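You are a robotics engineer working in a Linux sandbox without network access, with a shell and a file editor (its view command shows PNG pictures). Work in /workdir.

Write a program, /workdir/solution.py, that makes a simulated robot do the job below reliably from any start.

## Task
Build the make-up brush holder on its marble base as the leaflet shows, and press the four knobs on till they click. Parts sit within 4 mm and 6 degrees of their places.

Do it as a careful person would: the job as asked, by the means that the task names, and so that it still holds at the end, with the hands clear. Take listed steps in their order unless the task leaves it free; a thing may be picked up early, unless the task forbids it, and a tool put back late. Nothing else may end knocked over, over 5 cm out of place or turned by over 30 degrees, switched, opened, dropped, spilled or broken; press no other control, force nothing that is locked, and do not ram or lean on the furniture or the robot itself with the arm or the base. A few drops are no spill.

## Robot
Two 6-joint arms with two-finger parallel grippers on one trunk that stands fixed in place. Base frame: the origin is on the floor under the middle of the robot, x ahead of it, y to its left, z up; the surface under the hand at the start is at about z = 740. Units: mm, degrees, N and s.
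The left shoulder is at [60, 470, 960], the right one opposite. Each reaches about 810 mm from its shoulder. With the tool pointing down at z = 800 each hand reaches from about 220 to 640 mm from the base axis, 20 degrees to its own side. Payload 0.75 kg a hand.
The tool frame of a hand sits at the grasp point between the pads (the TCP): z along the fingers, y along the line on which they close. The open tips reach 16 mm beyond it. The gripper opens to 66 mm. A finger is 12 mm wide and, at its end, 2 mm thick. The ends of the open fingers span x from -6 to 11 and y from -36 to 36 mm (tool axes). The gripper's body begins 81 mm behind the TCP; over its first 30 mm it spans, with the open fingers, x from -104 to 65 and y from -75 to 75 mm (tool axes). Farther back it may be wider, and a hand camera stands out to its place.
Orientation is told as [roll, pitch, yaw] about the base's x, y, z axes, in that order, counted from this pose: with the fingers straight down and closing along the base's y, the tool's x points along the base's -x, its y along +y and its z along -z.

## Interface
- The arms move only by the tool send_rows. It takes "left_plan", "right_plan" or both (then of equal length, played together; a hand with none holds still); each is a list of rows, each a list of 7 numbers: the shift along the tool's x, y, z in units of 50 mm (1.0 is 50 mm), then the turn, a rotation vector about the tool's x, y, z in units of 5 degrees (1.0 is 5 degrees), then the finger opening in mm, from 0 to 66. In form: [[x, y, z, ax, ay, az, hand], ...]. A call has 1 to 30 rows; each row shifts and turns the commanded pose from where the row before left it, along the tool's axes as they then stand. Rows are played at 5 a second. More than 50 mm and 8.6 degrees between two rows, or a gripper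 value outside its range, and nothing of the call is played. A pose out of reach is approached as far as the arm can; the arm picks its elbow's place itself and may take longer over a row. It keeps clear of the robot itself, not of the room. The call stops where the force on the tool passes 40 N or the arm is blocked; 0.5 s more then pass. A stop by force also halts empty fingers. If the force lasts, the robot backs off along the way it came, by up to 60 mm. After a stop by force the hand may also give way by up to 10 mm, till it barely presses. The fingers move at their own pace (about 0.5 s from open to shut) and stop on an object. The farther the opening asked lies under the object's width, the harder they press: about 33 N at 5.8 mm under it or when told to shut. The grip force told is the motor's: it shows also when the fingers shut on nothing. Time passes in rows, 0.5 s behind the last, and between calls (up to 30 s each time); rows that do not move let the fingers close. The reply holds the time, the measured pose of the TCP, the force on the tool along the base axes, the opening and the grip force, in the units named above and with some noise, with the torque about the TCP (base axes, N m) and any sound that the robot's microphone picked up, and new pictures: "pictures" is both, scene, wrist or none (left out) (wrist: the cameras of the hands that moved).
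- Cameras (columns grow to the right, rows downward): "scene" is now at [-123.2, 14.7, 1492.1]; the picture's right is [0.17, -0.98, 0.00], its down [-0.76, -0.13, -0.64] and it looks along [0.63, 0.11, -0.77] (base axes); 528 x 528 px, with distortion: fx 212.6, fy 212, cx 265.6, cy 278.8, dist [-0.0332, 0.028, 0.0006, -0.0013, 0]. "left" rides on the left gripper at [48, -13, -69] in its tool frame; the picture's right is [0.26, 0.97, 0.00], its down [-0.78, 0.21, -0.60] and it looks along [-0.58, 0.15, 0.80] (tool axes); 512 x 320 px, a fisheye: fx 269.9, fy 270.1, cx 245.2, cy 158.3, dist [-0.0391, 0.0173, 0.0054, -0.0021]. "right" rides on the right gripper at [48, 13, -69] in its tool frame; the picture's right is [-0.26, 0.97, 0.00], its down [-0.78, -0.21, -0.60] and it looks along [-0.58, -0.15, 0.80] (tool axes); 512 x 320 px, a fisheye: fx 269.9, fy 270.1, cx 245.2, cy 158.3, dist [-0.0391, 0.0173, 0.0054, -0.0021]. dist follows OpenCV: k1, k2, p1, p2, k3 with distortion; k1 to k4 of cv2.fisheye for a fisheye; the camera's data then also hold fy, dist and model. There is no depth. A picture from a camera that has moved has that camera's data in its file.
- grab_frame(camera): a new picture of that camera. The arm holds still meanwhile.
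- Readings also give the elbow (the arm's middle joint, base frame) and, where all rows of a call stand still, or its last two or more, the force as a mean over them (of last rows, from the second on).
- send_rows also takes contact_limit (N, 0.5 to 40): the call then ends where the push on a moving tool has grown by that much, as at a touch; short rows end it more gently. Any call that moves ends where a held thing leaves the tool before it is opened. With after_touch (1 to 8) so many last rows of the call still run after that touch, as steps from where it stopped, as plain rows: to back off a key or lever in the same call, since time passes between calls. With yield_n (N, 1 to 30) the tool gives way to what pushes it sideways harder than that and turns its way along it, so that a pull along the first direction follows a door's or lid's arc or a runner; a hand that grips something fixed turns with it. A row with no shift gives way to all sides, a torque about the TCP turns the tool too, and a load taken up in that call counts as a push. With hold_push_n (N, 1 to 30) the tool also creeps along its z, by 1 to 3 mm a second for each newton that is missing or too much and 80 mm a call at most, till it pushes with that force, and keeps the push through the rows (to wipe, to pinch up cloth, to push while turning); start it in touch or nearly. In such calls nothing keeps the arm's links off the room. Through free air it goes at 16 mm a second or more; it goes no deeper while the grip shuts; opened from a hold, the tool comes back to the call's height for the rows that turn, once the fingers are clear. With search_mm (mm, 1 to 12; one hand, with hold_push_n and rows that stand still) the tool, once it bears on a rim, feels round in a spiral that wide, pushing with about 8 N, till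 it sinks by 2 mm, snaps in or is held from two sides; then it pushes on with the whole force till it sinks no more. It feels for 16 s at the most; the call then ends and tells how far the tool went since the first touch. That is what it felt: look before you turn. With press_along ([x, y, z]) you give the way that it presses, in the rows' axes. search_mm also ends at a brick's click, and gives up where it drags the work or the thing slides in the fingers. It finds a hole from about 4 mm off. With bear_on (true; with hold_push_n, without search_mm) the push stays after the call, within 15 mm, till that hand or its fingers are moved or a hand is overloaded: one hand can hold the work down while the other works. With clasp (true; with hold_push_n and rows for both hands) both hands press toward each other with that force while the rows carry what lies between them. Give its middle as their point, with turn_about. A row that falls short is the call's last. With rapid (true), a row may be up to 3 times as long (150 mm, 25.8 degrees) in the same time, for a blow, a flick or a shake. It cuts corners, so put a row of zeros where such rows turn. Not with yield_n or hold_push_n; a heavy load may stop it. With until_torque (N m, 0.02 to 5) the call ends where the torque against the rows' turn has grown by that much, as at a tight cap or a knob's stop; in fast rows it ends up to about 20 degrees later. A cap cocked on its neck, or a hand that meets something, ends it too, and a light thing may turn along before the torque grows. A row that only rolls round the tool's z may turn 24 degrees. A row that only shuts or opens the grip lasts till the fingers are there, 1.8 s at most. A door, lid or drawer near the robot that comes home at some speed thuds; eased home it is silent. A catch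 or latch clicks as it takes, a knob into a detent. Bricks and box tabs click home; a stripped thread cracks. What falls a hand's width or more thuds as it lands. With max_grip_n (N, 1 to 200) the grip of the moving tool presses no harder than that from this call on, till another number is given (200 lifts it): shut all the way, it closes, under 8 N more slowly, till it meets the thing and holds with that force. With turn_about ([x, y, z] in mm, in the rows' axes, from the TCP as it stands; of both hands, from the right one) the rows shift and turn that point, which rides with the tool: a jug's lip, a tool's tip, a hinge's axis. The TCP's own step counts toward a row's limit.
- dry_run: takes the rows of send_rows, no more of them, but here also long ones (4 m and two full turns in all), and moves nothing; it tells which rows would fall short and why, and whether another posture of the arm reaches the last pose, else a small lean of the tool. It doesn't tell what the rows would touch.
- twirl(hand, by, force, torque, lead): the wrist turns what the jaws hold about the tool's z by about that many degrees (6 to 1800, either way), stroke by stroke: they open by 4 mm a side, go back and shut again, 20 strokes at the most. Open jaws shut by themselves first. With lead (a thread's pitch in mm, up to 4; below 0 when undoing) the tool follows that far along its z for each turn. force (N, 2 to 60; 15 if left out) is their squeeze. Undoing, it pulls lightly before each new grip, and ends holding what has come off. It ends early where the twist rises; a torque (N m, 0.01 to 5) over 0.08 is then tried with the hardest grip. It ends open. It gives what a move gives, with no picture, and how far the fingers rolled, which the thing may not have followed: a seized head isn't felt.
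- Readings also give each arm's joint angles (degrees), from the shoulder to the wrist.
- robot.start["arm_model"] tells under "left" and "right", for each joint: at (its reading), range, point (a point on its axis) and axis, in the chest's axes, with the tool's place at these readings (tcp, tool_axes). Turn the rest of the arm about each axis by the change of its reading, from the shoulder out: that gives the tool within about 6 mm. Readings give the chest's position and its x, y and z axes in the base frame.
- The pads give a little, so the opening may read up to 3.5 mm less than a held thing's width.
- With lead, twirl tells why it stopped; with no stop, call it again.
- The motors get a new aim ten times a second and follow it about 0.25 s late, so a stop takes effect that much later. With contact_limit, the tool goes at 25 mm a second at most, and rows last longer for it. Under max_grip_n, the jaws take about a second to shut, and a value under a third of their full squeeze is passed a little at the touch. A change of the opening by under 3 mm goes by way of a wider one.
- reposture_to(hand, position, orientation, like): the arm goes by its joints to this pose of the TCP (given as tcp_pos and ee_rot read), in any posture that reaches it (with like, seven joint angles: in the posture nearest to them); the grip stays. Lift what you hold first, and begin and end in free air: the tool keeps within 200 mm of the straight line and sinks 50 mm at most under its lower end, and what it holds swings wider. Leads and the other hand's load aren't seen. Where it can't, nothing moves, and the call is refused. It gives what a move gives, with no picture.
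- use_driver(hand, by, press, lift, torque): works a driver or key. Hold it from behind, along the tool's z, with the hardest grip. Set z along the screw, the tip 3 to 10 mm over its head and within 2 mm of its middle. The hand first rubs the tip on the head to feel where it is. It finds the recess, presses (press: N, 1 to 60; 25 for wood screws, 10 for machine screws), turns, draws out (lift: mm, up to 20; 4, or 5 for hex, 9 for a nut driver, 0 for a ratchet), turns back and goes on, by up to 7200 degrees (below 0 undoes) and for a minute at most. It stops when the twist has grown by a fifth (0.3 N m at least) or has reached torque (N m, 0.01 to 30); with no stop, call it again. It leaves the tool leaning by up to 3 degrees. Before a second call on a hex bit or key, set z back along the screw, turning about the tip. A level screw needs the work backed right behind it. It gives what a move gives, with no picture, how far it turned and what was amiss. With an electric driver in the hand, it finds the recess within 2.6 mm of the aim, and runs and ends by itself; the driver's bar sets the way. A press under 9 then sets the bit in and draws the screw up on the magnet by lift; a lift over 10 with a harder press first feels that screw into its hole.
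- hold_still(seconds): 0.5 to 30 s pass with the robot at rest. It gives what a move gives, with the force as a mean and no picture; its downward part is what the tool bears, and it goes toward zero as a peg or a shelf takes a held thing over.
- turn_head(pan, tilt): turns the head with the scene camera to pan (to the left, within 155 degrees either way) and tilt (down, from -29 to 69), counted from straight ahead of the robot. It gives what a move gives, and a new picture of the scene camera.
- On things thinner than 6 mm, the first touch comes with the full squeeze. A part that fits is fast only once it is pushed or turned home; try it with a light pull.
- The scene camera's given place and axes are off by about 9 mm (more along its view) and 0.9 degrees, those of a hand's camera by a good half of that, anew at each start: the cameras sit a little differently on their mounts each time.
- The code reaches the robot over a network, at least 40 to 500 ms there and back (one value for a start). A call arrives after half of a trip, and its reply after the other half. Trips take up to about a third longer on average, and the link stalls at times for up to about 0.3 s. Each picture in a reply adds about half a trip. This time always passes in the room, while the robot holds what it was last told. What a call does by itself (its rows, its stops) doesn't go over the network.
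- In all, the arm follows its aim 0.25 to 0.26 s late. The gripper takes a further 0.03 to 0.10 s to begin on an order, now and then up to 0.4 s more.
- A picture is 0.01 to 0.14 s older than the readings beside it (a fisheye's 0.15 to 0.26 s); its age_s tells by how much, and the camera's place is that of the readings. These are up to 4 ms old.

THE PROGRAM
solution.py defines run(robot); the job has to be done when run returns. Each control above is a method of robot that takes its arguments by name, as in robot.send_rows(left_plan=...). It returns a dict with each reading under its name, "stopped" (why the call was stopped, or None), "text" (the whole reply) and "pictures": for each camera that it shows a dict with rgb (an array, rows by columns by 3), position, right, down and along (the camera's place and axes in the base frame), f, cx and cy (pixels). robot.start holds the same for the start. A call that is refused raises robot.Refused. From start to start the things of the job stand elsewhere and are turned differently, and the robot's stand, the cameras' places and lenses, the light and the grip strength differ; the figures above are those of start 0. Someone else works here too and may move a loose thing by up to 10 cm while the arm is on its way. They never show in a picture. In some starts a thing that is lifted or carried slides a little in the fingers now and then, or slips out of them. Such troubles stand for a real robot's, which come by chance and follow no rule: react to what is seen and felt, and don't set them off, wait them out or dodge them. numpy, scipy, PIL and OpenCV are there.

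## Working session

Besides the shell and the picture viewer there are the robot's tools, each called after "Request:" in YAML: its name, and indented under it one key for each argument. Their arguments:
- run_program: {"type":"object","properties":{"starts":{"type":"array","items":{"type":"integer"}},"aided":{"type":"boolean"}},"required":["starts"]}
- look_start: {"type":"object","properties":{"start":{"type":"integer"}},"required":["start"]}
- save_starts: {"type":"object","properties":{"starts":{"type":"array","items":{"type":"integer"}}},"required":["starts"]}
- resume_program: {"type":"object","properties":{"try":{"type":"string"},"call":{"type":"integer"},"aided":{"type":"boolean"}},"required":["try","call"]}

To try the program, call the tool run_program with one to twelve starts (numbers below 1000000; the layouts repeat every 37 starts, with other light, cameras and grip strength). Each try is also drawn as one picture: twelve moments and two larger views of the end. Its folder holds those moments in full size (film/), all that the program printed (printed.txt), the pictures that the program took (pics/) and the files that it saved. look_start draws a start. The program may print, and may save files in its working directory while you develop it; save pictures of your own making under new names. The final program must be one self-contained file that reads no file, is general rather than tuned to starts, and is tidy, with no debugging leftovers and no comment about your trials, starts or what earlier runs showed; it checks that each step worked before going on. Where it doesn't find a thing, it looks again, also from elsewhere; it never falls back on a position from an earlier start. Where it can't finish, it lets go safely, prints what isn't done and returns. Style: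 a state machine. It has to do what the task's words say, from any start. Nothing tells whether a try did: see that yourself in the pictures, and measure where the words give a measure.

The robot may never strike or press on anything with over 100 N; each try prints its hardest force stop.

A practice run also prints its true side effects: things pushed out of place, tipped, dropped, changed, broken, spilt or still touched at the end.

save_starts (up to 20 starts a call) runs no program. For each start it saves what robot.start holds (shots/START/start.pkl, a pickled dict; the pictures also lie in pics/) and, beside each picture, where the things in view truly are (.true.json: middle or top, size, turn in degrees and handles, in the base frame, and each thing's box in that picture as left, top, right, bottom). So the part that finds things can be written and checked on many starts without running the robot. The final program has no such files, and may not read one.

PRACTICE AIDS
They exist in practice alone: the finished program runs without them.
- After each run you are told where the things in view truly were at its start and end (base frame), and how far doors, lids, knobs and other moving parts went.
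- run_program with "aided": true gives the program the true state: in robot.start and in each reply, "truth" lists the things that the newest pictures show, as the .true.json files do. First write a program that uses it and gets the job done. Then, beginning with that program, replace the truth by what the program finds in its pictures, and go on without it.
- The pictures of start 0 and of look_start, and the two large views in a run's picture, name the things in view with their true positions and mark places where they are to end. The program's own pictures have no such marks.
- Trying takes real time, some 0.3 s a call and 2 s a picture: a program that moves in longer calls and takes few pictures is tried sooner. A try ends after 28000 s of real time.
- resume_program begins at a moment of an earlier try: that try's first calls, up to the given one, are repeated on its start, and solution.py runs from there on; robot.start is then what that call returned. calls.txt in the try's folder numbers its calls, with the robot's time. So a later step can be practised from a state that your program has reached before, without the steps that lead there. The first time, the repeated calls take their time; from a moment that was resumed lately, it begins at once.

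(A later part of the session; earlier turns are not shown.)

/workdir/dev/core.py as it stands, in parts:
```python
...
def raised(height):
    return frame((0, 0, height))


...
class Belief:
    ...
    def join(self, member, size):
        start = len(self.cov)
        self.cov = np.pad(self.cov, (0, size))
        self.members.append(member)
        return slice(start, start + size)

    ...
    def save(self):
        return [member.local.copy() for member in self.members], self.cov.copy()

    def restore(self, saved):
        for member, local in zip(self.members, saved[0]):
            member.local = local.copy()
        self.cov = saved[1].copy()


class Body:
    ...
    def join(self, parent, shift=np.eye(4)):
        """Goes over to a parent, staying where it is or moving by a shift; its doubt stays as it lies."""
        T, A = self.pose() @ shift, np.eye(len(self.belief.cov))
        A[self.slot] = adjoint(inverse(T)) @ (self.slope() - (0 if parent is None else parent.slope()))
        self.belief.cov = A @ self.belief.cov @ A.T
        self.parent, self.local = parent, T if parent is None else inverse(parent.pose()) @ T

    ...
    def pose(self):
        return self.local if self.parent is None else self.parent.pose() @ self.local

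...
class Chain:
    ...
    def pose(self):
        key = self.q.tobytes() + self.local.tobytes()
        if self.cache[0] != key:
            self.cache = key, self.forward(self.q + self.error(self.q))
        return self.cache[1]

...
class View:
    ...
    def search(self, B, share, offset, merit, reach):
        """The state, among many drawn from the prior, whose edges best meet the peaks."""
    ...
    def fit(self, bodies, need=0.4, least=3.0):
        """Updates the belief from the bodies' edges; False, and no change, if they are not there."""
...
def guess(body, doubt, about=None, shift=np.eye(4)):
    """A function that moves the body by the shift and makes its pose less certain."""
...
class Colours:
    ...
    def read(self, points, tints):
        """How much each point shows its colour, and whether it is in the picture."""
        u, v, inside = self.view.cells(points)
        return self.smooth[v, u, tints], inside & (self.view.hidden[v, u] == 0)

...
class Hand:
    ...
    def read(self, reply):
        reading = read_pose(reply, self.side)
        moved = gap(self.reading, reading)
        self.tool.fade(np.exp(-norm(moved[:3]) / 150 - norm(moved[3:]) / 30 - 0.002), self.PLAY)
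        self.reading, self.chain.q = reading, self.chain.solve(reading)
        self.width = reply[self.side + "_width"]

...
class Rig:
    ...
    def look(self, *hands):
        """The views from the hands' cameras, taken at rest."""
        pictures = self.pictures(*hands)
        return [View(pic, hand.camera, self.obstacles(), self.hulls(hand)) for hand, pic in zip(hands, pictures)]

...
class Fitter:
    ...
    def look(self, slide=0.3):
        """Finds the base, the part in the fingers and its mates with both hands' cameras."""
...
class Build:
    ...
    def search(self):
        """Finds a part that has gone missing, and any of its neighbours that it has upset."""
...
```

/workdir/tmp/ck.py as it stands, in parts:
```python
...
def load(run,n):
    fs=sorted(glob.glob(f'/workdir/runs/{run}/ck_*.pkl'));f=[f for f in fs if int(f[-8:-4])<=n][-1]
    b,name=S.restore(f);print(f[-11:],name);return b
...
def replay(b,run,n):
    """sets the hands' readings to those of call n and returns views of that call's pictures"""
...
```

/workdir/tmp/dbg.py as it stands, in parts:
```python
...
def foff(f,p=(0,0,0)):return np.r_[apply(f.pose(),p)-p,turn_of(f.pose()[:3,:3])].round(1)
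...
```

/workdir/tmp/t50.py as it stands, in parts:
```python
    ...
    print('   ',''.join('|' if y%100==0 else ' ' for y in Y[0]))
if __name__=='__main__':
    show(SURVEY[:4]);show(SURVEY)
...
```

```bash
cd /workdir; cat src/c_filter.py
```

```text
# ---------------------------------------------------------------- what is known of the poses

class Belief:
    """A Kalman filter over the arms' errors and the poses of the cameras and the parts."""

    def __init__(self):
        self.cov = np.zeros((0, 0))
        self.members = []

    def join(self, member, size):
        start = len(self.cov)
        self.cov = np.pad(self.cov, (0, size))
        self.members.append(member)
        return slice(start, start + size)

    def forget(self, slot, sigmas):
        self.cov[slot, :] = self.cov[:, slot] = 0
        self.cov[slot, slot] = np.diag(np.square(np.asarray(sigmas, float)))

    def root(self):
        values, vectors = np.linalg.eigh((self.cov + self.cov.T) / 2)
        keep = values > 1e-9
        return vectors[:, keep] * np.sqrt(values[keep])

    def correct(self, change):
        for member in self.members:
            member.correct(change[member.slot])

    def save(self):
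        return [member.local.copy() for member in self.members], self.cov.copy()

    def restore(self, saved):
        for member, local in zip(self.members, saved[0]):
            member.local = local.copy()
        self.cov = saved[1].copy()


class Body:
    """A frame whose pose in its parent's frame is uncertain."""

    def __init__(self, belief, name, shape=None):
        self.belief, self.name, self.shape = belief, name, shape
        self.slot = belief.join(self, 6)
        self.parent, self.local, self.placed = None, np.eye(4), False

    def put(self, parent, local, sigmas):
        self.parent, self.local, self.placed = parent, local, True
        self.belief.forget(self.slot, sigmas)

    def found(self):
        return self.placed and (not isinstance(self.parent, Body) or self.parent.found())

    def loosen(self, sigmas, about=None):
        """Adds doubt along the axes of this frame, or of the world pose given."""
        A = np.eye(6) if about is None else adjoint(inverse(self.pose()) @ about)
        self.belief.cov[self.slot, self.slot] += A @ np.diag(np.square(sigmas)) @ A.T

    def fade(self, keep, sigmas):
        """Lets a small random offset drift on."""
        self.local = twist(keep * twist_of(self.local))
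        self.belief.cov[self.slot, :] *= keep
        self.belief.cov[:, self.slot] *= keep
        self.loosen(np.sqrt(1 - keep ** 2) * np.asarray(sigmas))

    def join(self, parent, shift=np.eye(4)):
        """Goes over to a parent, staying where it is or moving by a shift; its doubt stays as it lies."""
        T, A = self.pose() @ shift, np.eye(len(self.belief.cov))
        A[self.slot] = adjoint(inverse(T)) @ (self.slope() - (0 if parent is None else parent.slope()))
        self.belief.cov = A @ self.belief.cov @ A.T
        self.parent, self.local = parent, T if parent is None else inverse(parent.pose()) @ T

    def correct(self, change):
        self.local = self.local @ twist(change)

    def pose(self):
        return self.local if self.parent is None else self.parent.pose() @ self.local

    def place(self):
        return self.pose()[:3, 3]

    def slope(self):
        """How the pose's twist about the world's origin depends on the filter's state."""
        A = np.zeros((6, len(self.belief.cov))) if self.parent is None else self.parent.slope()
        A[:, self.slot] += adjoint(self.pose())
        return A


class Chain:
    """An arm's kinematics; its state holds the joints' offsets and how they give under weight."""

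    UPPER, FOREARM, HAND = np.array([59.6, 0.0, 300.0]), 300.0, 199.7
    LOWEST = np.array([-120, -60, 35, -130, 14, -168])
    HIGHEST = np.array([120, 68.5, 165, 130, 120, 168])
    ERRORS = [0, 0, 0, 0, 0, 0, 0.02, -0.1, -0.2, -0.2]
    ERROR_SIGMAS = [1.1, 0.9, 0.9, 2.6, 1.8, 2.6, 0.05, 0.12, 0.3, 0.5]

    def __init__(self, belief, shoulder):
        self.belief, self.slot, self.shoulder = belief, belief.join(self, 10), shoulder
        self.local = np.array(self.ERRORS)
        belief.forget(self.slot, self.ERROR_SIGMAS)
        self.q, self.cache = np.zeros(6), (None, None)

    def walk(self, q):
        """The tool's pose, and the joints' points and axes, at angles q."""
        waist = turn([0, 0, q[0]])
        fore = waist @ turn([0, q[1] + q[2], 0])
        rolled = fore @ turn([0, 0, q[3]])
        R = rolled @ turn([0, q[4], 0]) @ turn([0, 0, q[5]])
        elbow = self.shoulder + waist @ turn([0, q[1], 0]) @ self.UPPER
        wrist = elbow + self.FOREARM * fore[:, 2]
        points = np.array([self.shoulder, self.shoulder, elbow, wrist, wrist, wrist])
        axes = np.array([UP, waist[:, 1], waist[:, 1], fore[:, 2], rolled[:, 1], R[:, 2]])
        return frame(wrist + self.HAND * R[:, 2], R), points, axes

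    def forward(self, q):
        return self.walk(q)[0]

    def solve(self, T):
        """The angles that give pose T with the elbow up; a stretched arm if it is too far."""
        x, y, h = T[:3, 3] - self.HAND * T[:3, 2] - self.shoulder
        a, b, r = norm(self.UPPER), self.FOREARM, np.hypot(x, y)
        crook = np.arctan2(self.UPPER[0], self.UPPER[2])
        bend = np.arccos(np.clip((r * r + h * h - a * a - b * b) / (2 * a * b), -1, 1))
        lift = np.arctan2(r, h) - np.arctan2(b * np.sin(bend), a + b * np.cos(bend))
        q = np.degrees([np.arctan2(y, x), lift - crook, bend + crook])
        M = (turn([0, 0, q[0]]) @ turn([0, q[1] + q[2], 0])).T @ T[:3, :3]
        wrist = [np.arctan2(M[1, 2], M[0, 2]), np.arccos(np.clip(M[2, 2], -1, 1)), np.arctan2(M[2, 1], -M[2, 0])]
        return np.r_[q, np.degrees(wrist)]

    def jacobian(self, q, point):
        _, points, axes = self.walk(q)
        return np.r_[np.cross(axes, point - points).T * RAD, axes.T]

    def loads(self, q):
        """The rough torques of the arm's weight on the four joints that bear it."""
        T, points, axes = self.walk(q)
        arms = np.array([points[2], points[3], apply(T, (-8, 0, -110))]) - points[1:5, None]
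        masses = np.array([(0.55, 0.6, 0.85), (0, 0.6, 0.85), (0, 0, 0.85), (0, 0, 0.85)])
        moment = (arms * masses[..., None]).sum(1)
        return (moment[:, 0] * axes[1:5, 1] - moment[:, 1] * axes[1:5, 0]) * 0.00981

    def error(self, q):
        """True angles less read angles."""
        return self.local[:6] + np.r_[0, self.local[6:] * self.loads(q), 0]

    def loosen(self):
        """Gives up some of what has been learnt of the joints' offsets."""
        self.belief.cov[self.slot, self.slot] += np.diag(np.square(0.45 * np.array(self.ERROR_SIGMAS)))

    def correct(self, change):
        self.local = self.local + change

    def pose(self):
        key = self.q.tobytes() + self.local.tobytes()
        if self.cache[0] != key:
            self.cache = key, self.forward(self.q + self.error(self.q))
        return self.cache[1]

    def slope(self):
        J = self.jacobian(self.q + self.error(self.q), np.zeros(3))
        A = np.zeros((6, len(self.belief.cov)))
        A[:, self.slot] = np.c_[J, J[:, 1:5] * self.loads(self.q)]
        return A


def blocked(eye, points, bodies):
    """Tells which points lie behind a part."""
    result = np.zeros(len(points), bool)
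    for body in bodies if len(points) else ():
        into = inverse(body.pose())
        origin = apply(into, eye)
        ray = apply(into, points) - origin + 1e-9
        boxes = np.reshape(body.shape.boxes, (-1, 2, 3))
        a, b = (boxes[:, None, 0] + 0.2 - origin) / ray, (boxes[:, None, 1] - 0.2 - origin) / ray
        enter, leave = np.minimum(a, b).max(-1), np.maximum(a, b).min(-1)
        result |= ((enter < leave) & (enter < 1) & (leave > 0)).any(0)
    return result


class View:
    """One picture, and the fit of the parts' edges to it."""

    PIXEL_SIGMA, FAR = 0.4, 5000.0

    def __init__(self, pic, camera, bodies, hulls):
        self.pic, self.camera, self.bodies, self.belief = pic, camera, bodies, camera.belief
        self.image = cv2.GaussianBlur(pic["rgb"].astype(np.float32), (0, 0), 0.6)
        self.rng = np.random.default_rng(0)
        depth = np.where(cv2.blur(pic["rgb"].max(-1), (3, 3)) < 7, 0, self.depth_of(hulls))
        self.depth = cv2.erode(depth, np.ones((7, 7), np.uint8), borderValue=0)
        self.hidden = (self.depth < self.FAR).astype(np.uint8)
        self.support = self.exposed = self.matched = 0.0

    def pixels(self, points):
        return project(self.pic, apply(inverse(self.camera.pose()), points))

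    def cells(self, points):
        """The columns and rows at which points show, and whether they are in the picture."""
        u, v = np.moveaxis(np.round(self.pixels(points)).astype(int), -1, 0)
        inside = (u >= 0) & (u < self.image.shape[1]) & (v >= 0) & (v < self.image.shape[0])
        return u * inside, v * inside, inside

    def depth_of(self, hulls):
        """For each pixel, how far away the nearest of the convex pieces is."""
        rows, columns = self.image.shape[:2]
        lines = rays(self.pic, np.dstack(np.meshgrid(np.arange(0.5, columns, 2), np.arange(0.5, rows, 2))))
        depth, into = np.full(len(lines), self.FAR, np.float32), inverse(self.camera.pose())
        for hull in hulls:
            points = apply(into, hull)
            middle = points.mean(0)
            radius = np.linalg.norm(points - middle, axis=1).max()
            near = np.flatnonzero(np.linalg.norm(np.cross(lines, middle), axis=1) < radius)
            planes = np.unique(ConvexHull(points).equations.round(5), axis=0)
            slant = planes[:, :3] @ lines[near].T + 1e-12
            hit = -planes[:, 3:] / slant
            enter, leave = np.where(slant < 0, hit, 0).max(0), np.where(slant > 0, hit, self.FAR).min(0)
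            depth[near] = np.minimum(depth[near], np.where(enter < leave, enter, self.FAR))
        return cv2.resize(depth.reshape(rows // 2, -1), (columns, rows), interpolation=cv2.INTER_NEAREST)

    def edges(self, bodies):
        """The visible edge points of the bodies (pixel, normal, contrast, depth), their shares and slopes."""
        C = self.camera.pose()
        rows = []
        for k, body in enumerate(bodies):
            T = body.pose()
            r = body.shape.seen_from(apply(inverse(T), C[:3, 3]))
            R = T[:3, :3].T
            rows.append(np.c_[apply(T, r[:, :3]), r[:, 3:6] @ R, r[:, 6:9] @ R, r[:, 9:], np.full(len(r), k)])
        r = np.concatenate(rows)
        u, v, inside = self.cells(r[:, :3])
        front = np.linalg.norm(r[:, :3] - C[:3, 3], axis=1) - 3
        keep = inside & (self.depth[v, u] > front) & (unit(r[:, :3] - C[:3, 3]) @ C[:3, 2] > 0.3)
        keep[keep] = ~blocked(C[:3, 3], r[keep, :3], {*self.bodies, *bodies})
        r, uv, front = r[keep], self.pixels(r[keep, :3]), front[keep]
        rate = np.stack([self.pixels(r[:, :3] + 0.05 * e) - uv for e in np.eye(3)], -1) / 0.05
        along = np.einsum("nij,nj->ni", rate, r[:, 3:6])
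        normal = unit(np.c_[-along[:, 1], along[:, 0]])
        pull = np.einsum("ni,nij->nj", normal, rate)
        sign = np.where((pull * r[:, 6:9]).sum(1) < 0, -1.0, 1.0)[:, None]
        normal, pull = normal * sign, pull * sign
        spacing = np.linalg.norm(along, axis=1) * r[:, 13]
        share = r[:, 12] * np.clip(spacing / 1.5, 0.1, 1) * self.clearness(uv, normal, spacing, r[:, 14] > 0)
        lever = np.c_[pull, np.cross(r[:, :3], pull) * RAD]
        slope, owner, own = np.zeros((len(r), len(self.belief.cov))), r[:, 15].astype(int), self.camera.slope()
        for k, body in enumerate(bodies):
            slope[owner == k] = lever[owner == k] @ (body.slope() - own)
        keep = share > 0
        return np.c_[uv, normal, r[:, 9:12], front][keep], share[keep], slope[keep]

    @staticmethod
    def clearness(uv, normal, spacing, rim):
        """Less trust for edge points with a parallel edge right beside them."""
        uv, normal = uv.astype(np.float32), normal.astype(np.float32)
        tangent = np.c_[-normal[:, 1], normal[:, 0]]
        across = abs(normal @ uv.T - (normal * uv).sum(1)[:, None])
        along = abs(tangent @ uv.T - (tangent * uv).sum(1)[:, None])
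        near = (across < 2.8) & (along < 0.6 * spacing[None]) & (abs(normal @ normal.T) > 0.9)
        np.fill_diagonal(near, False)
        return np.where(near.any(1), np.where(rim, 0.35, 0.1), 1.0)

    def peaks(self, marks, reach, faint):
        """Offsets and merits of the strongest steps in colour along each normal; a faint one has half the merit."""
        uv, normal, contrast, depth = np.split(marks, [2, 4, 7], axis=1)
        steps = np.arange(-reach - 1.5, reach + 1.51, 0.5)
        line = uv[:, None] + normal[:, None] * steps[None, :, None]
        side = np.c_[-normal[:, 1], normal[:, 0]][:, None]
        profile = sum(sample(self.image, line + side * k) for k in (-1.5, 0, 1.5)) / 3
        change = profile[:, 3:] - profile[:, :-3]
        change = (change[:, 1:] + change[:, :-1]) / 2
        size = np.linalg.norm(change, axis=-1)
        relative = change / (profile[:, 2:-2] + 18)
        plain = np.sqrt(np.square(relative).mean(-1))
        fitting = (relative * contrast[:, None]).sum(-1)
        strength = np.where(fitting > -0.25 * plain, 0.7 * plain + np.maximum(fitting, 0), 0.25 * plain)
        strength[sample(self.depth, line[:, 2:-2], True) < depth] = 0
        a, b, c = size[:, :-2], size[:, 1:-1], size[:, 2:]
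        merit = np.square(strength[:, 1:-1])
        merit = merit / (merit + faint ** 2) * ((b >= a) & (b > c))
        offset = steps[3:-3] + 0.25 * (a - c) / np.minimum(a - 2 * b + c, -1e-6)
        best = np.argsort(-merit, axis=1)[:, :int(3 + reach / 3)]
        return np.take_along_axis(offset, best, 1), np.take_along_axis(merit, best, 1)

    def settle(self, z, B, base, share, offset, merit, widths):
        """Lets the edges slide into the nearest peaks; gives state, information and matches."""
        for width in widths:
            miss = offset - (B @ z - base)[:, None]
            near = merit * np.exp(-0.5 * np.square(miss / width))
            total = near.sum(1)
            weight = share * total / (total + 0.25) / max(self.PIXEL_SIGMA, 0.6 * width) ** 2
            pull = (near * miss).sum(1) / (total + 1e-9)
            information = np.eye(len(z)) + B.T @ (B * weight[:, None])
            z = z + np.linalg.solve(information, B.T @ (weight * pull) - z)
        return z, information, near.max(1)

    def search(self, B, share, offset, merit, reach):
        """The state, among many drawn from the prior, whose edges best meet the peaks."""
        scale = np.sqrt(np.square(B).sum(1).mean())
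        widths = [w for w in (4.0, 2.6, 1.7, 1.1) if w < 0.5 * scale] + [0.9, 0.9]
        grid = np.arange(-reach, reach + 0.1, 0.5)
        table = (merit[..., None] * np.exp(-0.5 * np.square((offset[..., None] - grid) / widths[0]))).max(1)
        table = ((table - table.mean(1, keepdims=True)) * share[:, None]).astype(np.float32)
        table[:, [0, -1]] = 0
        draws = self.rng.normal(0, 1.3, (int(np.clip(400 * scale, 300, 5000)), B.shape[1]))
        draws[:, 8:] *= 0.4
        draws[0] = 0
        cells = np.clip(((draws @ B.T).astype(np.float32) + reach) * 2 + 0.5, 0, len(grid) - 1).astype(np.int32)
        scores = table[np.arange(len(B)), cells].sum(1) - 0.05 * np.square(draws[:, :8]).sum(1)
        results = []
        for k in [0, *np.argsort(-scores)[:int(np.clip(4 * scale, 6, 24))]]:
            z, _, match = self.settle(draws[k], B, 0.0, share, offset, merit, np.repeat(widths, 2))
            results.append((share @ match - 0.12 * z @ z, z))
        return max(results, key=lambda result: result[0])[1]

    def fit(self, bodies, need=0.4, least=3.0):
        """Updates the belief from the bodies' edges; False, and no change, if they are not there."""
        saved, root = self.belief.save(), self.belief.root()
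        marks, share, slope = self.edges(bodies)
        self.support, self.exposed = 0.0, share.sum()
        if share.sum() < least:
            return False
        B, faint = slope @ root, max(body.shape.faint for body in bodies)
        reach = int(np.clip(3.5 * np.sqrt(np.square(B).sum(1)).max(), 4, 45))
        _, values, modes = np.linalg.svd(B, full_matrices=False)
        modes = modes[:max(1, int((values > 0.05 * np.sqrt(len(B))).sum()))].T
        few = slice(None, None, 1 + len(B) // 700)
        z = modes @ self.search((B @ modes)[few], share[few] * few.step, *self.peaks(marks[few], reach, faint), reach)
        self.belief.correct(root @ z)
        for widths in ((1.6, 1.6, 1.2, 1.0), (1.0, 0.8, 0.7, 0.7, 0.7)):
            marks, share, slope = self.edges(bodies)
            if share.sum() < least:
                self.belief.restore(saved)
                return False
            B = slope @ root
            new, information, match = self.settle(z, B, B @ z, share, *self.peaks(marks, 4, faint), widths)
            self.belief.correct(root @ (new - z))
            z = new
        self.support, self.exposed = share @ match / share.sum(), share.sum()
        if self.support < need or norm(z) > 7.5:
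            self.belief.restore(saved)
            return False
        self.belief.cov = root @ np.linalg.solve(information, root.T)
        return True


def guess(body, doubt, about=None, shift=np.eye(4)):
    """A function that moves the body by the shift and makes its pose less certain."""
    def make():
        body.join(body.parent, shift)
        body.loosen(doubt, about)

    return make


def confirm(views, body, guesses, need=0.3, enough=0.52, bias=0.07):
    """Fits a body under one guess after another until it matches well enough, and keeps the best.

    The first guess is favoured by the bias. Gives the number of the guess kept, counted from 1,
    False if the body is not there, and None if it is hidden. Each view notes how much of it has matched.
    """
    belief = body.belief
    start, most, chosen = belief.save(), -np.inf, False
    for number, make in enumerate(guesses, 1):
        belief.restore(start)
        make()
        fitted = [view for view in views if view.fit([body], need if number == 1 else max(need, 0.4))]
        total = sum(view.exposed for view in views)
        matches = [view.support * view.exposed * (view in fitted) for view in views]
        quality = (sum(matches) - 0.3 * sum(view.exposed for view in fitted)) / (total + 4)
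        if number == 1:
            best, exposed = (belief.save(), matches), max(view.exposed for view in views)
        if fitted and quality > most + (bias if chosen == 1 else 0.01):
            best, most, chosen = (belief.save(), matches), quality, number
        if exposed < 3 or sum(matches) > enough * total:
            break
    belief.restore(best[0])
    for view, matched in zip(views, best[1]):
        view.matched = matched
    return chosen or (False if exposed > 5 else None)
```

```bash
cd /workdir; cat tmp/sub.py; cat tmp/ck.py; cat tmp/t41.py; ls runs/029_start151 | head -30; cat dev/build.py | head -150
```

```text
def sub(path,a,b):
    path='/workdir/'+path;s=open(path).read();assert s.count(a)>=1,(path,a);open(path,'w').write(s.replace(a,b,1))
def cut(path,a,b,new):
    path='/workdir/'+path;s=open(path).read();i=s.index(a);j=s.index(b,i) if b else len(s);open(path,'w').write(s[:i]+new+s[j:])
import sys,os,glob,pickle;sys.path.insert(0,'/workdir')
os.chdir('/workdir/tmp')
import solution as S
from solution import *
class Fake:
    Refused=type('Refused',(Exception,),{})
    def dry_run(self,**k):return {'text':'every row is in reach'}
S.ROBOT[0]=Fake()
def load(run,n):
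    fs=sorted(glob.glob(f'/workdir/runs/{run}/ck_*.pkl'));f=[f for f in fs if int(f[-8:-4])<=n][-1]
    b,name=S.restore(f);print(f[-11:],name);return b
import json
def replay(b,run,n):
    """sets the hands' readings to those of call n and returns views of that call's pictures"""
    L={e['n']:e for e in pickle.load(open(f'/workdir/runs/{run}/log.pkl','rb'))}
    for h in b.rig.hands:h.read(L[n]['reply'])
    vs=[];num=sorted({int(os.path.basename(f).split('_')[0]) for f in glob.glob(f'/workdir/runs/{run}/pics/*.png')})[1:]
    n=num[[k for k in L if L[k]['args'].get('pictures')=='wrist'].index(n)]
    for h in b.rig.hands:
        p=f'/workdir/runs/{run}/pics/{n:03d}_{h.side}'
        if os.path.exists(p+'.png'):
            pic=json.load(open(p+'.json'));pic['rgb']=cv2.imread(p+'.png')[...,::-1].copy()
            v=View(pic,h.camera,b.rig.obstacles(),b.rig.hulls(h));v.nv=900+len(vs);v.who=h.side[0];v.fitted=[];vs.append(v)
    return vs
def zoom(v,body,name,half=40,s=10):
    c=v.pixels(apply(body.pose(),body.shape.cloud().mean(0)));x0,y0=(c-half).astype(int)
    im=np.pad(v.pic['rgb'][...,::-1],((half*2,)*2,(half*2,)*2,(0,0)))[y0+2*half:y0+4*half,x0+2*half:x0+4*half]
    im=cv2.resize(im.copy(),None,fx=s,fy=s,interpolation=cv2.INTER_CUBIC)
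    m,share,sl=v.edges([body]);off,mer=v.peaks(m,4,body.shape.faint);uv,n=m[:,:2],m[:,2:4]
    for p,nn,o,m in zip(uv,n,off,mer):
        P=lambda q:tuple(int(a) for a in (q-(x0,y0)+.5)*s)
        cv2.circle(im,P(p),2,(0,255,0),-1)
        for oo,mm in zip(o,m):
            if mm>0.15:cv2.circle(im,P(p+nn*oo),2,(0,0,255) if mm>.5 else (255,0,0),-1)
    cv2.imwrite(name,(255*(im[::-1,::-1]/255.)**.75).astype(np.uint8))
from ck import *
def go(run,ck,n,tag,half=48):
    b=load(run,ck);f=b.fitter
    L={e['n']:e for e in pickle.load(open(f'/workdir/runs/{run}/log.pkl','rb'))}
    for j in L:
        if ck<j<n:
            for h in b.rig.hands:h.read(L[j]['reply'])
    vs=replay(b,run,n);vs=vs if f.watcher.side=='left' else vs[::-1]
    confirm_base(vs,b.base);w=f.mates[0]
    confirm(vs[::-1],f.part,[guess(f.part,(2,.1,2,.2,2,.2),f.hand.pose())])
    st=b.rig.belief.save()
    for d in [(0.2,0.2,0.2,1,.1,.2),(0.2,0.2,0.2,5,.1,.2),(0.5,0.5,1.0,4,1,.5),(0.7,0.8,1.5,5,2,1.)]:
        b.rig.belief.restore(st);S.FITS.clear();guess(w,d)()
        for v in vs:v.fit([w],0.1)
        print(d,S.FITS,twist_of(inverse(w.seat)@w.local))
    for k,v in enumerate(vs):zoom(v,w,f'z{tag}{k}.png',half*(1+k),int(380/half/(1+k)))
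go('026_start125',114,118,0);go('026_start125',120,121,1)
from sys import path;path.insert(0,'/workdir/dev');from mont import mont
mont([cv2.imread(f'z{t}{k}.png') for t in (0,1) for k in (0,1)],2,'m.png')
calls.txt
ck_0031.pkl
ck_0048.pkl
ck_0062.pkl
ck_0080.pkl
ck_0091.pkl
ck_0094.pkl
ck_0096.pkl
ck_0100.pkl
ck_0102.pkl
ck_0120.pkl
ck_0123.pkl
ck_0135.pkl
ck_0145.pkl
ck_0155.pkl
film
film.png
log.pkl
log.txt
pics
printed.txt
solution.py
v000.jpg
v001.jpg
v002.jpg
v003.jpg
v004.jpg
v005.jpg
v006.jpg
v007.jpg
import sys,glob
parts=sorted(glob.glob('/workdir/src/*.py'))
s=''.join(open(p).read() for p in parts)
open('/workdir/dev/core.py','w').write(s)
if len(sys.argv)>1:
    open('/workdir/solution.py','w').write(s+''.join('\n\n'+open(p).read() for p in sys.argv[1:] if p!='final'))
```

```bash
cd /workdir; cat tmp/dbg.py; grep -n "" runs/029_start151/log.txt | sed -n 60,125p | cut -c1-220
```

```text
import pickle,time,sys,types,io,os,traceback
np.set_printoptions(precision=1,suppress=True,linewidth=200)
LOG=[];ROBOT=[None];CALL0=[0];DRY=[0];NV=[0]
_F=open('log.txt','w')
def note(*a):print(*a,file=_F,flush=True)
def ncall():return CALL0[0]+len(LOG)+DRY[0]
def now():return '[%d %.0fs]'%(ncall(),LOG[-1]['reply']['t'] if LOG else 0)
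_call=Rig.call
def _logged(self,name,**a):
    r=_call(self,name,**a)
    LOG.append(dict(n=ncall()+1,name=name,args=a,reply={k:v for k,v in r.items() if k!='pictures'},aim={h.side:h.aim for h in self.hands},pose={h.side:h.pose() for h in self.hands}))
    if r.get('heard') or r['stopped']:note(now(),'HEARD',r.get('heard'),'STOP',r['stopped'])
    for h in self.hands:
        if h.load and r[h.side+'_gripper_force']<12:note(now(),'WEAK',h.load.name,r[h.side+'_gripper_force'],h.width,h.pose()[:3,3])
    return r
Rig.call=_logged
class _P(pickle.Pickler):
    def persistent_id(self,o):
        if o is ROBOT[0]:return 'robot'
        if isinstance(o,type) and o.__module__==__name__:return 'c:'+o.__name__
        if isinstance(o,Kind):return 'c:'+[k for k in('BASE','WHITE','TEAL','POST','PANE','FRAME','KNOB') if globals()[k] is o][0]
        if isinstance(o,BaseException):return 's:'+str(o)
class _U(pickle.Unpickler):
    def persistent_load(self,i):return ROBOT[0] if i=='robot' else i[2:] if i[0]=='s' else globals()[i[2:]]
def checkpoint(obj,name):
    _P(open('ck_%04d.pkl'%ncall(),'wb')).dump((obj,name,ncall(),NV[0]))
def restore(path):
    obj,name,CALL0[0],NV[0]=_U(open(path,'rb')).load();return obj,name
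_can=Hand.can_play
def _cp(self,a):
    DRY[0]+=1;ok=_can(self,a)
    if not ok:note('  dry run refused',self.side,self.chain.forward(a[-1])[:3,3])
    return ok
Hand.can_play=_cp
def variant(tag):
    os.makedirs('/tmp/var',exist_ok=True)
    for k in range(99):
        try:os.mkdir('/tmp/var/%s_%d'%(tag,k));return k
        except FileExistsError:pass
def draw(view,s=2):
    im=cv2.resize(view.pic['rgb'][...,::-1].copy(),None,fx=s,fy=s,interpolation=cv2.INTER_CUBIC)
    if view.fitted:
        uv,share,sl=view.edges(view.fitted);uv=uv[:,:2]
        for p,sh in zip(uv,share):cv2.circle(im,tuple(int(v) for v in ((p+.5)*s-.5)*16),10,(0,255,0) if sh>0.04 else (255,128,0),-1,cv2.LINE_AA,4)
    cv2.imwrite('v%03d.jpg'%view.nv,im[::-1,::-1])
_look=Rig.look
def _llook(self,*hands):
    vs=_look(self,*hands)
    for v,h in zip(vs,hands):v.nv=NV[0];NV[0]+=1;v.who=h.side[0];v.fitted=[];draw(v)
    return vs
Rig.look=_llook
FITS=[];SEEN=[];CAL=[]
_fit=View.fit
def _lfit(self,bodies,*a,**k):
    ok=_fit(self,bodies,*a,**k)
    if bodies[0].name=='tool':CAL.append(self.support);return ok
    self.fitted+=[b for b in bodies if b not in self.fitted]
    FITS.append('%s%s%.2f/%d'%(self.who,':' if ok else '!',self.support,self.exposed));return ok
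View.fit=_lfit
_confirm=confirm
def confirm(views,body,*a,**k):
    FITS.clear();r=_confirm(views,body,*a,**k)
    SEEN.append('%s %s %s;'%(body.name.split()[0][:5],{1:'',False:'ABSENT',None:'hid'}.get(r,'#%s'%r),' '.join(FITS[:45 if len(views)>2 else 6])));SEEN[0]=SEEN[0] if SEEN[0][0]=='v' else 'v%d '%views[0].nv+SEEN[0]
    for v in views:draw(v)
    return r
def flush():
    if SEEN:note('      ',*SEEN);SEEN.clear()
_locate=locate
def locate(c,body,*a,**k):
    FITS.clear();r=_locate(c,body,*a,**k);draw(c.view);flush();note('   locate v%d'%c.view.nv,body.name,r,*FITS,*((body.place(),round(yaw_of(body.pose()))) if r else ()));return r
def foff(f,p=(0,0,0)):return np.r_[apply(f.pose(),p)-p,turn_of(f.pose()[:3,:3])].round(1)
def logged(cls,name,after):
    old=getattr(cls,name)
    def new(self,*a,**k):
        r=old(self,*a,**k);flush();note(now(),name,*after(self,r,a));return r
    setattr(cls,name,new)
def spread(b,o):
    A=adjoint(inverse(b.pose()))@(b.slope()-o.slope());return np.sqrt(np.maximum(np.diag(A@b.belief.cov@A.T),0))
for _n in('look','hover','press','trace'):logged(Fitter,_n,lambda f,r,a,n=_n:(foff(f),)+((spread(f.part,f.base)[:3],*[twist_of(inverse(m.seat)@m.local) for m in f.mates[:2]]) if n=='look' else ()))
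logged(Rig,'calibrate',lambda r,_,a:(a[0].side,a[0].calibrated,(inverse(Hand.MOUNTS[a[0].side])@a[0].camera.local)[:3,3],sorted(np.reshape(CAL[-27:],(9,3)).mean(1).round(2).tolist())[::-2]))
logged(Build,'note_knobs',lambda b,r,a:[k.place()[:2].round() for k in b.loose(KNOB)])
logged(Build,'slide_base',lambda b,r,a:(a[0].side,'goal',a[2][:2,3],round(yaw_of(a[2]))))
logged(Build,'restage',lambda b,r,a:(a[0].name,a[0].place(),round(lean_of(a[0].pose()))))
logged(Build,'study',lambda b,r,a:(b.part.placed,b.part.centre(),'lean',round(lean_of(b.part.pose())),round(bearing(b.part.pose()[:3,2]))))
logged(Hunt,'find',lambda h,r,a:(h.part.name,r,h.part.centre(),h.part.pose()[:3,2].round(2).tolist()))
_pick=pick
def pick(hand,part,g):
    note(now(),'pick',part.name,hand.side,part.place(),'lean',round(lean_of(part.pose())),'tilt',round(lean_of(g@frame(R=DOWN))));_pick(hand,part,g);flush()
def wrap_state(name):
    old=getattr(Build,name)
    def new(self):
        flush();note(now(),'==',name,*([self.fitter.kind.name,self.fitter.attempts] if name in('seat','release') else []))
        if name in('fetch','carry','recover','place_base','search'):checkpoint(self,name)
        try:r=old(self)
        except Exception as e:flush();note(now(),'TROUBLE',repr(e));raise
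        if name=='check':flush();note('   left at',twist_of(inverse(self.part.seat)@self.part.local))
        return r
    setattr(Build,name,new)
for _n in STATES if 'STATES' in globals() else ('wake','survey','place_base','fetch','carry','seat','release','check','recover','search','study','press_again','carry_on','change_view','give_up','finish','rescue'):
    if hasattr(Build,_n):wrap_state(_n)
RESUME=None
def run(robot):
    ROBOT[0]=robot
    try:
        if RESUME:
            b,name=restore(RESUME);b.wake=getattr(b,name)
            for h in b.rig.hands:h.read(robot.start)
        else:b=Build(robot)
        b.run()
    except Exception:flush();note(traceback.format_exc()[-900:]);print('CRASH')
    finally:pickle.dump(LOG,open('log.pkl','wb'));note(now(),'END cpu %.0f'%time.process_time())
60:[111 159s] press [ 1.8 -2.7  0.4  8.  -3.5 -0.7]
61:[112 163s] press [-3.9  3.1 -3.6 -0.1 -0.2  0.6]
62:[113 164s] press [-0.3  1.1 -2.6 -0.2 -0.3  0.5]
63:       v21 marbl  r:0.92/43 l:0.92/30; white  l:0.52/8 r:0.60/15;
64:[114 165s] look [-0.3  1.2 -2.2 -0.2 -0.3  0.4] [0.4 0.2 0.3]
65:[114 165s] == release white divider 2
66:[115 169s] press [-0.2  0.1 -2.  15.6 -0.2  0.3]
67:[118 173s] == check
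68:       v23 marbl  r:0.64/43 l:0.78/25; white ABSENT r!0.16/18 l!0.22/10 r!0.16/18 l!0.25/10 r!0.17/18 l!0.17/14;
69:[120 175s] TROUBLE Gone('the white divider is not where it should be')
70:[120 175s] == recover
71:[123 180s] == search
72:       v25 teal  l:0.55/18 l:0.62/23 l:0.69/12; pink  l:0.51/17 l:0.43/12 l:0.62/15; pink  l:0.42/14 l:0.53/5 l:0.63/12 l:0.42/13 l:0.53/5 l:0.63/12; pink  l:0.46/8 l:0.60/4 l:0.62/11; pink  l:0.55/7 l:0.47/4 l:0.54/1
73:[135 208s] find white divider True [410.1 221.2 752. ] [0.99, 0.03, 0.11]
74:[135 208s] == survey
75:[135 208s] == place_base
76:[135 208s] == fetch
77:[135 208s] TROUBLE Trouble('the white divider or its seat is out of reach')
78:[135 208s] == recover
79:[135 208s] == search
80:       v28 teal  l:0.53/19 l:0.75/17 l:0.62/11; pink  l:0.61/15 l:0.55/14 l:0.48/8; pink  l:0.43/3 l:0.77/5 l:0.42/5; pink  l:0.49/8 l:0.57/12 l!0.32/5 l:0.49/8 l:0.57/12 l!0.34/5; pink  l:0.47/6 l:0.58/8 l:0.47/4 l:0
81:[145 234s] == survey
82:[145 234s] == place_base
83:[145 234s] == fetch
84:[145 234s] TROUBLE Trouble('the white divider or its seat is out of reach')
85:[145 234s] == recover
86:[145 234s] == search
87:       v31 teal  l:0.56/20 l:0.74/17 l:0.55/11; pink  l:0.63/15 l:0.56/14 l:0.50/8; pink  l!0.00/2 l:0.77/6 l:0.46/5 l!0.00/2 l:0.77/6 l:0.46/5; pink  l:0.48/8 l:0.56/12 l:0.36/5 l:0.48/8 l:0.56/12 l!0.38/5; pink  l:0
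88:[155 257s] == survey
89:[155 257s] == place_base
90:[155 257s] == fetch
91:[155 257s] TROUBLE Trouble('the white divider or its seat is out of reach')
92:[155 257s] == give_up
93:[155 257s] == finish
94:[159 263s] END cpu 22
```

```bash
cd /workdir; sed -n 40,60p runs/029_start151/log.txt | cut -c1-300; grep -n -B3 -A12 "\[376" runs/029_start154/log.txt | cut -c1-330
# statistics of the look just before release
cat > tmp/t60.py <<'E'
import glob,re,numpy as np,collections
D=collections.defaultdict(list)
for f in sorted(glob.glob('/workdir/runs/02[5-9]_*/log.txt')):
    L=open(f).read().split('\n')
    for i,l in enumerate(L):
        m=re.search(r'== release (.*) \d+$',l)
        if m and ' look ' in L[i-1]:
            v=np.array(re.findall(r'look \[(.*?)\]',L[i-1])[0].split(),float);D[m.group(1)].append((v,f[14:26]))
for k,x in D.items():
    z=np.array([v[2] for v,_ in x]);print(k,len(z),np.percentile(z,[0,1,5,50,95,99,100]).round(1),[(r,v.tolist()) for v,r in x if v[2]<-1.3][:6])
E
python tmp/t60.py
```

```text
[94 136s] TROUBLE Gone('the white divider is not where it should be')
[94 136s] == recover
[94 136s] == carry_on
[94 136s] == change_view
[96 139s] == carry
       v17 marbl  r:0.79/39 l:0.85/38; white #9 l:0.24/10 r!0.17/12 l!0.25/10 r!0.13/12 l!0.27/8 r!0.28/14;
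[99 141s] look [-38.7  -0.1  30.9   1.9  45.7  -0.9] [0.6 0.7 0.8]
[99 141s] == seat white divider 0
[100 146s] HEARD None STOP stopped in row 20 (left hand): the force on the tool passed its limit at 40 N (the readings are from after the stop); the commanded pose is now the measured one
[100 146s] TROUBLE Trouble('the left arm was stopped: stopped in row 20 (left hand): the force on the tool passed its limit at 40 N (the readings are from after the stop); the commanded pose is now the measured one')
[100 146s] == recover
[100 146s] == carry_on
[100 146s] == change_view
[102 149s] == carry
       v19 marbl  r:0.93/50 l:0.87/42; white  l:0.49/8 r:0.58/14;
[103 150s] look [-31.5  13.8  -3.7  -9.1  -0.1   4.2] [0.5 0.2 0.3]
[103 150s] == seat white divider 1
[104 151s] press [-26.7  15.2  22.2  -8.4  -0.3   3.9]
[109 156s] hover [ 3.6  2.9 10.1  8.3 -4.1 -0.2]
[110 158s] press [ 2.4  0.6  3.4  7.8 -3.9 -0.3]
[111 159s] press [ 1.8 -2.7  0.4  8.  -3.5 -0.7]
264-[374 590s] press [-1.1 -0.3  7.3  0.2  0.2  0.3]
265-[375 592s] press [-0.3 -1.3  0.   0.   0.1  0.2]
266-       v99 marbl  r:0.79/20 l:0.51/11; pink #6 l!0.00/3 r!0.00/1 l!0.00/3 r!0.00/1 l!0.00/3 r!0.00/1; post  r:0.35/6 l!0.00/0 r!0.34/7 l!0.00/0; post  r:0.61/13 l:0.58/17;
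267:[376 592s] look [-14.1  -1.4  -4.3   0.1  10.7   0.2] [1.6 0.4 1.1] [ 0.1 -0.3 -0.3 -0.1 -1.1  0.1] [ 0.  -0.3  0.3  0.1 -0.8 -0.3]
268:[376 592s] == seat pink pane 1
269-[377 599s] press [-13.8  -3.9  88.    0.3  10.6   0.3]
270-[382 604s] hover [ 1.7 -2.6 89.4 -0.2 -3.2 -0.1]
271-[383 606s] press [ 0.3 -1.1 82.3 -0.1 -3.1 -0.2]
272-[384 609s] press [-0.5 -1.2 75.9 -0.1 -0.2 -0.5]
273-[385 611s] press [ 2.2 -2.9 70.2 -0.4 -1.1 -0.3]
274-       v101 marbl  r:0.78/21 l:0.73/6; pink #5 l!0.26/11 r!0.13/9 l!0.29/11 r:0.60/10 l!0.29/11 r:0.60/10; post hid r!0.15/4 l!0.00/1 r!0.24/5 l!0.00/1; post  r:0.55/13 l:0.43/3;
275-[386 612s] look [ 16.8  -3.5  78.4  -0.7 -13.6  -0.4] [0.4 0.3 0.6] [ 0.1 -0.3 -0.3 -0.1 -1.1  0.1] [ 0.1 -0.3  0.3  0.1 -0.3 -0.3]
276-[387 615s] press [-0.4 -4.4 48.8 -0.2 -0.5 -0.8]
277-[388 617s] press [-2.2 -5.6 35.7 -0.4 -0.4 -0.6]
278-       v103 marbl #4 r:0.49/21 l!0.41/13 r:0.65/21 l!0.31/12 r:0.65/21 l!0.31/12; pink #9 l!0.20/7 r!0.14/7 l!0.24/7 r!0.10/5 l!0.38/7 r!0.14/5; post hid r!0.26/3 l!0.00/0 r!0.36/3 l!0.00/0; post  r:0.54/12 l:0.48/12 r:0.57/12 l:0.47/12;
279-[389 618s] look [ 36.2  -5.9  63.7  -0.6 -43.6  -0.5] [0.8 0.5 1. ] [ 0.1 -0.3 -0.3 -0.1 -1.   0.1] [ 0.1 -0.2  0.3 -2.2  0.3 -0.4]
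280-[389 618s] == seat pink pane 2
white divider 48 [-2.5 -2.4 -0.9  0.2  1.4  1.9  2. ] [('027_start154', [1.4, 0.7, -2.5, 0.1, 0.0, -0.1]), ('029_start151', [-0.3, 1.2, -2.2, -0.2, -0.3, 0.4])]
teal divider 44 [-1.7 -1.7 -1.6 -0.5  0.8  1.4  1.6] [('025_start80/', [-1.8, -1.7, -1.5, -0.2, 1.3, 0.1]), ('026_start120', [-1.6, -0.8, -1.4, 0.1, 1.1, 0.5]), ('027_start149', [1.1, 0.6, -1.4, -0.0, -0.9, 0.4]), ('029_start154', [-1.9, -0.9, -1.7, -0.0, 1.1, 0.5]), ('029_start32/', [-1.8, -0.6, -1.6, 0.1, 1.1, 0.0]), ('029_start70/', [-1.4, -1.1, -1.7, -0.1, 1.3, 0.3])]
post 171 [-3.1 -0.7 -0.2  0.5  1.1  1.6  2.2] [('025_start93/', [-0.1, -0.2, -3.1, 0.3, 0.7, -0.3])]
pink pane 168 [-1.  -0.6 -0.3  0.5  1.2  1.7  2.2] []
top frame 42 [0.5 0.6 0.7 0.9 1.3 1.4 1.5] []
knob 159 [0.4 0.6 0.7 1.3 2.9 3.4 3.6] []
```

```bash
cd /workdir; cat > tmp/t61.py <<'E'
import glob,re,numpy as np,collections
n=collections.Counter()
for f in sorted(glob.glob('/workdir/runs/02[0-9]_*/log.txt')):
    L=open(f).read().split('\n');cur=None;out=[]
    for i,l in enumerate(L):
        m=re.search(r'\] pick (white|teal|pink)',l)
        if m:cur=[m.group(1),l.split()[0],None,0];out.append(cur);n[m.group(1)]+=1
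        elif '] pick ' in l:cur=None
        if cur and cur[2] is None and '] look [' in l:cur[2]=np.array(re.findall(r'look \[(.*?)\]',l)[0].split(),float)
        if cur and '== seat' in l:cur[3]+=1
        if cur and ('TROUBLE' in l):cur.append(l[l.index('TROUBLE')+8:][:50])
    for c in out:
        if c[2] is not None and abs(c[2][4])>6:print(f[14:26],c[:2],c[2],c[3:])
print(n)
E
python tmp/t61.py
```

```text
024_start47/ ['pink', '[314'] [-21.    0.4 103.8  -0.2  18.2  -0.3] [1]
024_start55/ ['pink', '[304'] [-28.   -3.2  98.9  -1.1  20.1  -0.2] [1, "Gone('the pink pane is not where it should be')", "Gone('the pink pane is not where it should be')", "Gone('the pink pane is not where it should be')", "Gone('the pink pane is not where it should be')"]
024_start85/ ['pink', '[297'] [-1.23e+01  1.10e+00  1.07e+02  1.00e-01  1.03e+01  0.00e+00] [1]
025_start78/ ['pink', '[266'] [-6.700e+00  3.000e-01  1.068e+02  1.000e-01  6.200e+00 -5.000e-01] [1]
027_start125 ['pink', '[286'] [-19.5   1.2  99.2   0.2  14.2   0.2] [2]
027_start148 ['pink', '[263'] [-2.770e+01  0.000e+00  1.017e+02 -1.000e-01  2.180e+01 -1.000e-01] [1]
027_start36/ ['pink', '[348'] [-1.940e+01  2.000e-01  1.051e+02  1.000e-01  1.540e+01  5.000e-01] [1]
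029_start151 ['white', '[80'] [-38.7  -0.1  30.9   1.9  45.7  -0.9] [2, "Gone('the white divider is not where it should be'", "Trouble('the left arm was stopped: stopped in row ", "Gone('the white divider is not where it should be'", "Trouble('the white divider or its seat is out of r", "Trouble('the white divider or its seat is out of r", "Trouble('the white divider or its seat is out of r"]
029_start73/ ['pink', '[319'] [-1.28e+01  3.00e-01  1.03e+02 -0.00e+00  8.90e+00 -1.00e-01] [1]
Counter({'pink': 223, 'white': 62, 'teal': 60})
```

```bash
cd /workdir; python dev/build.py tmp/dbg.py; cat > tmp/t62.py <<'E'
from ck import *
def go(run,ck,n,prep=None):
    b=load(run,ck);f=b.fitter
    L={e['n']:e for e in pickle.load(open(f'/workdir/runs/{run}/log.pkl','rb'))}
    for j in L:
        if ck<j<n:
            if L[j]['args'].get('pictures')=='wrist':
                vs=replay(b,run,j);vs=vs if f.watcher.side=='left' else vs[::-1]
                b.rig.look=lambda *h:vs
                f.look(2.0 if j<ck+5 else .3)
            else:
                for h in b.rig.hands:h.read(L[j]['reply'])
    vs=replay(b,run,n);vs=vs if f.watcher.side=='left' else vs[::-1]
    b.rig.look=lambda *h:vs
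    print('before',foff(f));old=S.confirm
    def spy(views,body,*a,**k):
        r=old(views,body,*a,**k)
        if body is f.part:print(r,' '.join(S.FITS))
        return r
    S.confirm=spy
    try:f.look(2.0 if n<ck+5 else .8)
    except Exception as e:print(repr(e))
    S.confirm=old
    print('after',foff(f));return b,vs
if __name__=='__main__':
    go('029_start151',96,99);go('029_start151',102,103);go('029_start151',102,114)
    import glob;print([f[-8:-4] for f in sorted(glob.glob('/workdir/runs/029_start154/ck_03*'))])
    b,vs=go('029_start154',int([f[-8:-4] for f in sorted(glob.glob('/workdir/runs/029_start154/ck_03*')) if int(f[-8:-4])<376][-1]),376)
E
cd tmp; python t62.py
```

```text
ck_0096.pkl carry
before [17.2  0.1 31.7  1.8 -2.3 -1.3]
9 l:0.24/10 r!0.17/12 l!0.25/10 r!0.13/12 l!0.27/8 r!0.28/14 l!0.36/7 r!0.15/13 l!0.25/11 r!0.17/13 l!0.34/7 r!0.17/13 l!0.28/13 r!0.17/16 l!0.31/8 r!0.12/12 l!0.33/11 r:0.44/16
after [-38.7  -0.1  30.9   1.9  45.7  -0.9]
ck_0102.pkl carry
before [-24.9  13.9  -2.7  -9.5  -2.    4.2]
1 l:0.49/8 r:0.58/14
after [-31.5  13.8  -3.7  -9.1  -0.1   4.2]
ck_0102.pkl carry
before [-0.2  1.  -2.5 -0.2 -0.3  0.4]
1 l:0.52/8 r:0.60/15
after [-0.3  1.2 -2.2 -0.2 -0.3  0.4]
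['0306', '0318', '0343', '0354']
ck_0354.pkl carry
before [-0.  -1.4 -0.1  0.   0.1  0.2]
6 l!0.00/3 r!0.00/1 l!0.00/3 r!0.00/1 l!0.00/3 r!0.00/1 l!0.00/3 r!0.00/1 l!0.00/2 r!0.00/1 l:0.47/3 r!0.00/2 l!0.00/2 r!0.00/2 l!0.28/4 r!0.11/3 l!0.29/3 r!0.00/2 l!0.24/4 r!0.14/4
after [-14.1  -1.4  -4.3   0.1  10.7   0.2]
```

```bash
cd /workdir; cat > tmp/t63.py <<'E'
from t62 import *
for ck,n in((102,103),(102,114)):
    b,vs=go('029_start151',ck,n);f=b.fitter;st=b.rig.belief.save()
    for dz in (-7,0,4,7,12):
      for d in ((3,.1,3,.2,3.2,.2),(8,.1,8,.2,8.2,.2)):
        b.rig.belief.restore(st);S.FITS.clear();guess(f.part,d,f.hand.pose(),raised(dz))()
        for v in vs[::-1]:v.fit([f.part],0.1)
        print(dz,d[0],S.FITS,foff(f))
E
cd tmp; python t63.py; cat > t64.py <<'E'
import glob,re,numpy as np,collections
D=collections.defaultdict(list)
for f in sorted(glob.glob('/workdir/runs/029_*/log.txt')):
    L=open(f).read().split('\n')
    for i,l in enumerate(L):
        if '] look [' in l:
            s=L[i-1].split(';')
            if len(s)>2:
                x=s[1].split();fits=re.findall(r'[lr]([:!])(\d\.\d+)/(\d+)',s[1])[:2]
                if len(fits)==2:D[x[0]].append(sum(float(a)*int(b)*(o==':') for o,a,b in fits)/max(1,sum(int(b) for o,a,b in fits)))
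for k,x in D.items():print(k,len(x),np.percentile(x,[2,10,25,50,75,90]).round(2))
E
python t64.py
```

```text
ck_0102.pkl carry
before [-24.9  13.9  -2.7  -9.5  -2.    4.2]
1 l:0.49/8 r:0.58/14
after [-31.5  13.8  -3.7  -9.1  -0.1   4.2]
-7 3 ['l:0.39/8', 'r:0.54/13'] [-32.   12.9  -9.7  -9.1   0.4   4.2]
-7 8 ['l:0.37/8', 'r:0.54/13'] [-31.9  12.7 -11.   -9.1   0.3   4.2]
0 3 ['l:0.46/8', 'r:0.58/14'] [-31.5  13.8  -3.6  -9.2  -0.2   4.2]
0 8 ['l:0.46/8', 'r:0.58/14'] [-31.5  13.8  -3.6  -9.2  -0.2   4.2]
4 3 ['l:0.54/6', 'r:0.60/14'] [-31.8  14.4  -0.1  -9.1   0.1   4.2]
4 8 ['l:0.54/9', 'r:0.62/19'] [-31.6  15.2   4.6  -9.1  -0.2   4.3]
7 3 ['l:0.55/9', 'r:0.62/19'] [-31.6  15.2   4.6  -9.1  -0.2   4.3]
7 8 ['l:0.54/9', 'r:0.62/19'] [-31.6  15.2   4.6  -9.1  -0.2   4.3]
12 3 ['l:0.54/9', 'r:0.62/19'] [-31.5  15.2   4.6  -9.1  -0.2   4.3]
12 8 ['l:0.53/9', 'r:0.62/19'] [-31.5  15.2   4.6  -9.1  -0.2   4.3]
ck_0102.pkl carry
before [-0.2  1.  -2.5 -0.2 -0.3  0.4]
1 l:0.52/8 r:0.60/15
after [-0.3  1.2 -2.2 -0.2 -0.3  0.4]
-7 3 ['l:0.51/8', 'r:0.55/15'] [-0.2  1.2 -9.4 -0.2 -0.4  0.4]
-7 8 ['l:0.38/9', 'r:0.40/14'] [ -0.2   1.1 -21.2  -0.2  -0.3   0.4]
0 3 ['l:0.62/7', 'r:0.61/16'] [-0.2  1.2 -0.3 -0.2 -0.4  0.4]
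0 8 ['l:0.74/9', 'r:0.66/20'] [-0.3  1.3  5.9 -0.1 -0.4  0.4]
4 3 ['l:0.64/7', 'r:0.60/18'] [ 0.3  1.3  4.5 -0.2 -1.3  0.5]
4 8 ['l:0.75/9', 'r:0.66/20'] [-0.3  1.3  5.9 -0.1 -0.4  0.4]
7 3 ['l:0.74/9', 'r:0.66/20'] [-0.3  1.3  5.9 -0.1 -0.4  0.4]
7 8 ['l:0.74/9', 'r:0.66/20'] [-0.3  1.3  5.9 -0.1 -0.4  0.4]
12 3 ['l:0.74/9', 'r:0.66/20'] [-0.3  1.3  6.  -0.1 -0.4  0.4]
12 8 ['l:0.74/9', 'r:0.66/20'] [-0.3  1.3  5.9 -0.1 -0.4  0.4]
white 29 [0.28 0.44 0.48 0.53 0.58 0.64]
teal 55 [0.44 0.5  0.56 0.61 0.67 0.71]
post 103 [0.21 0.51 0.59 0.65 0.68 0.72]
pink 203 [0.   0.   0.44 0.52 0.57 0.62]
top 30 [0.58 0.59 0.64 0.67 0.7  0.72]
knob 127 [0.35 0.44 0.49 0.58 0.62 0.66]
```

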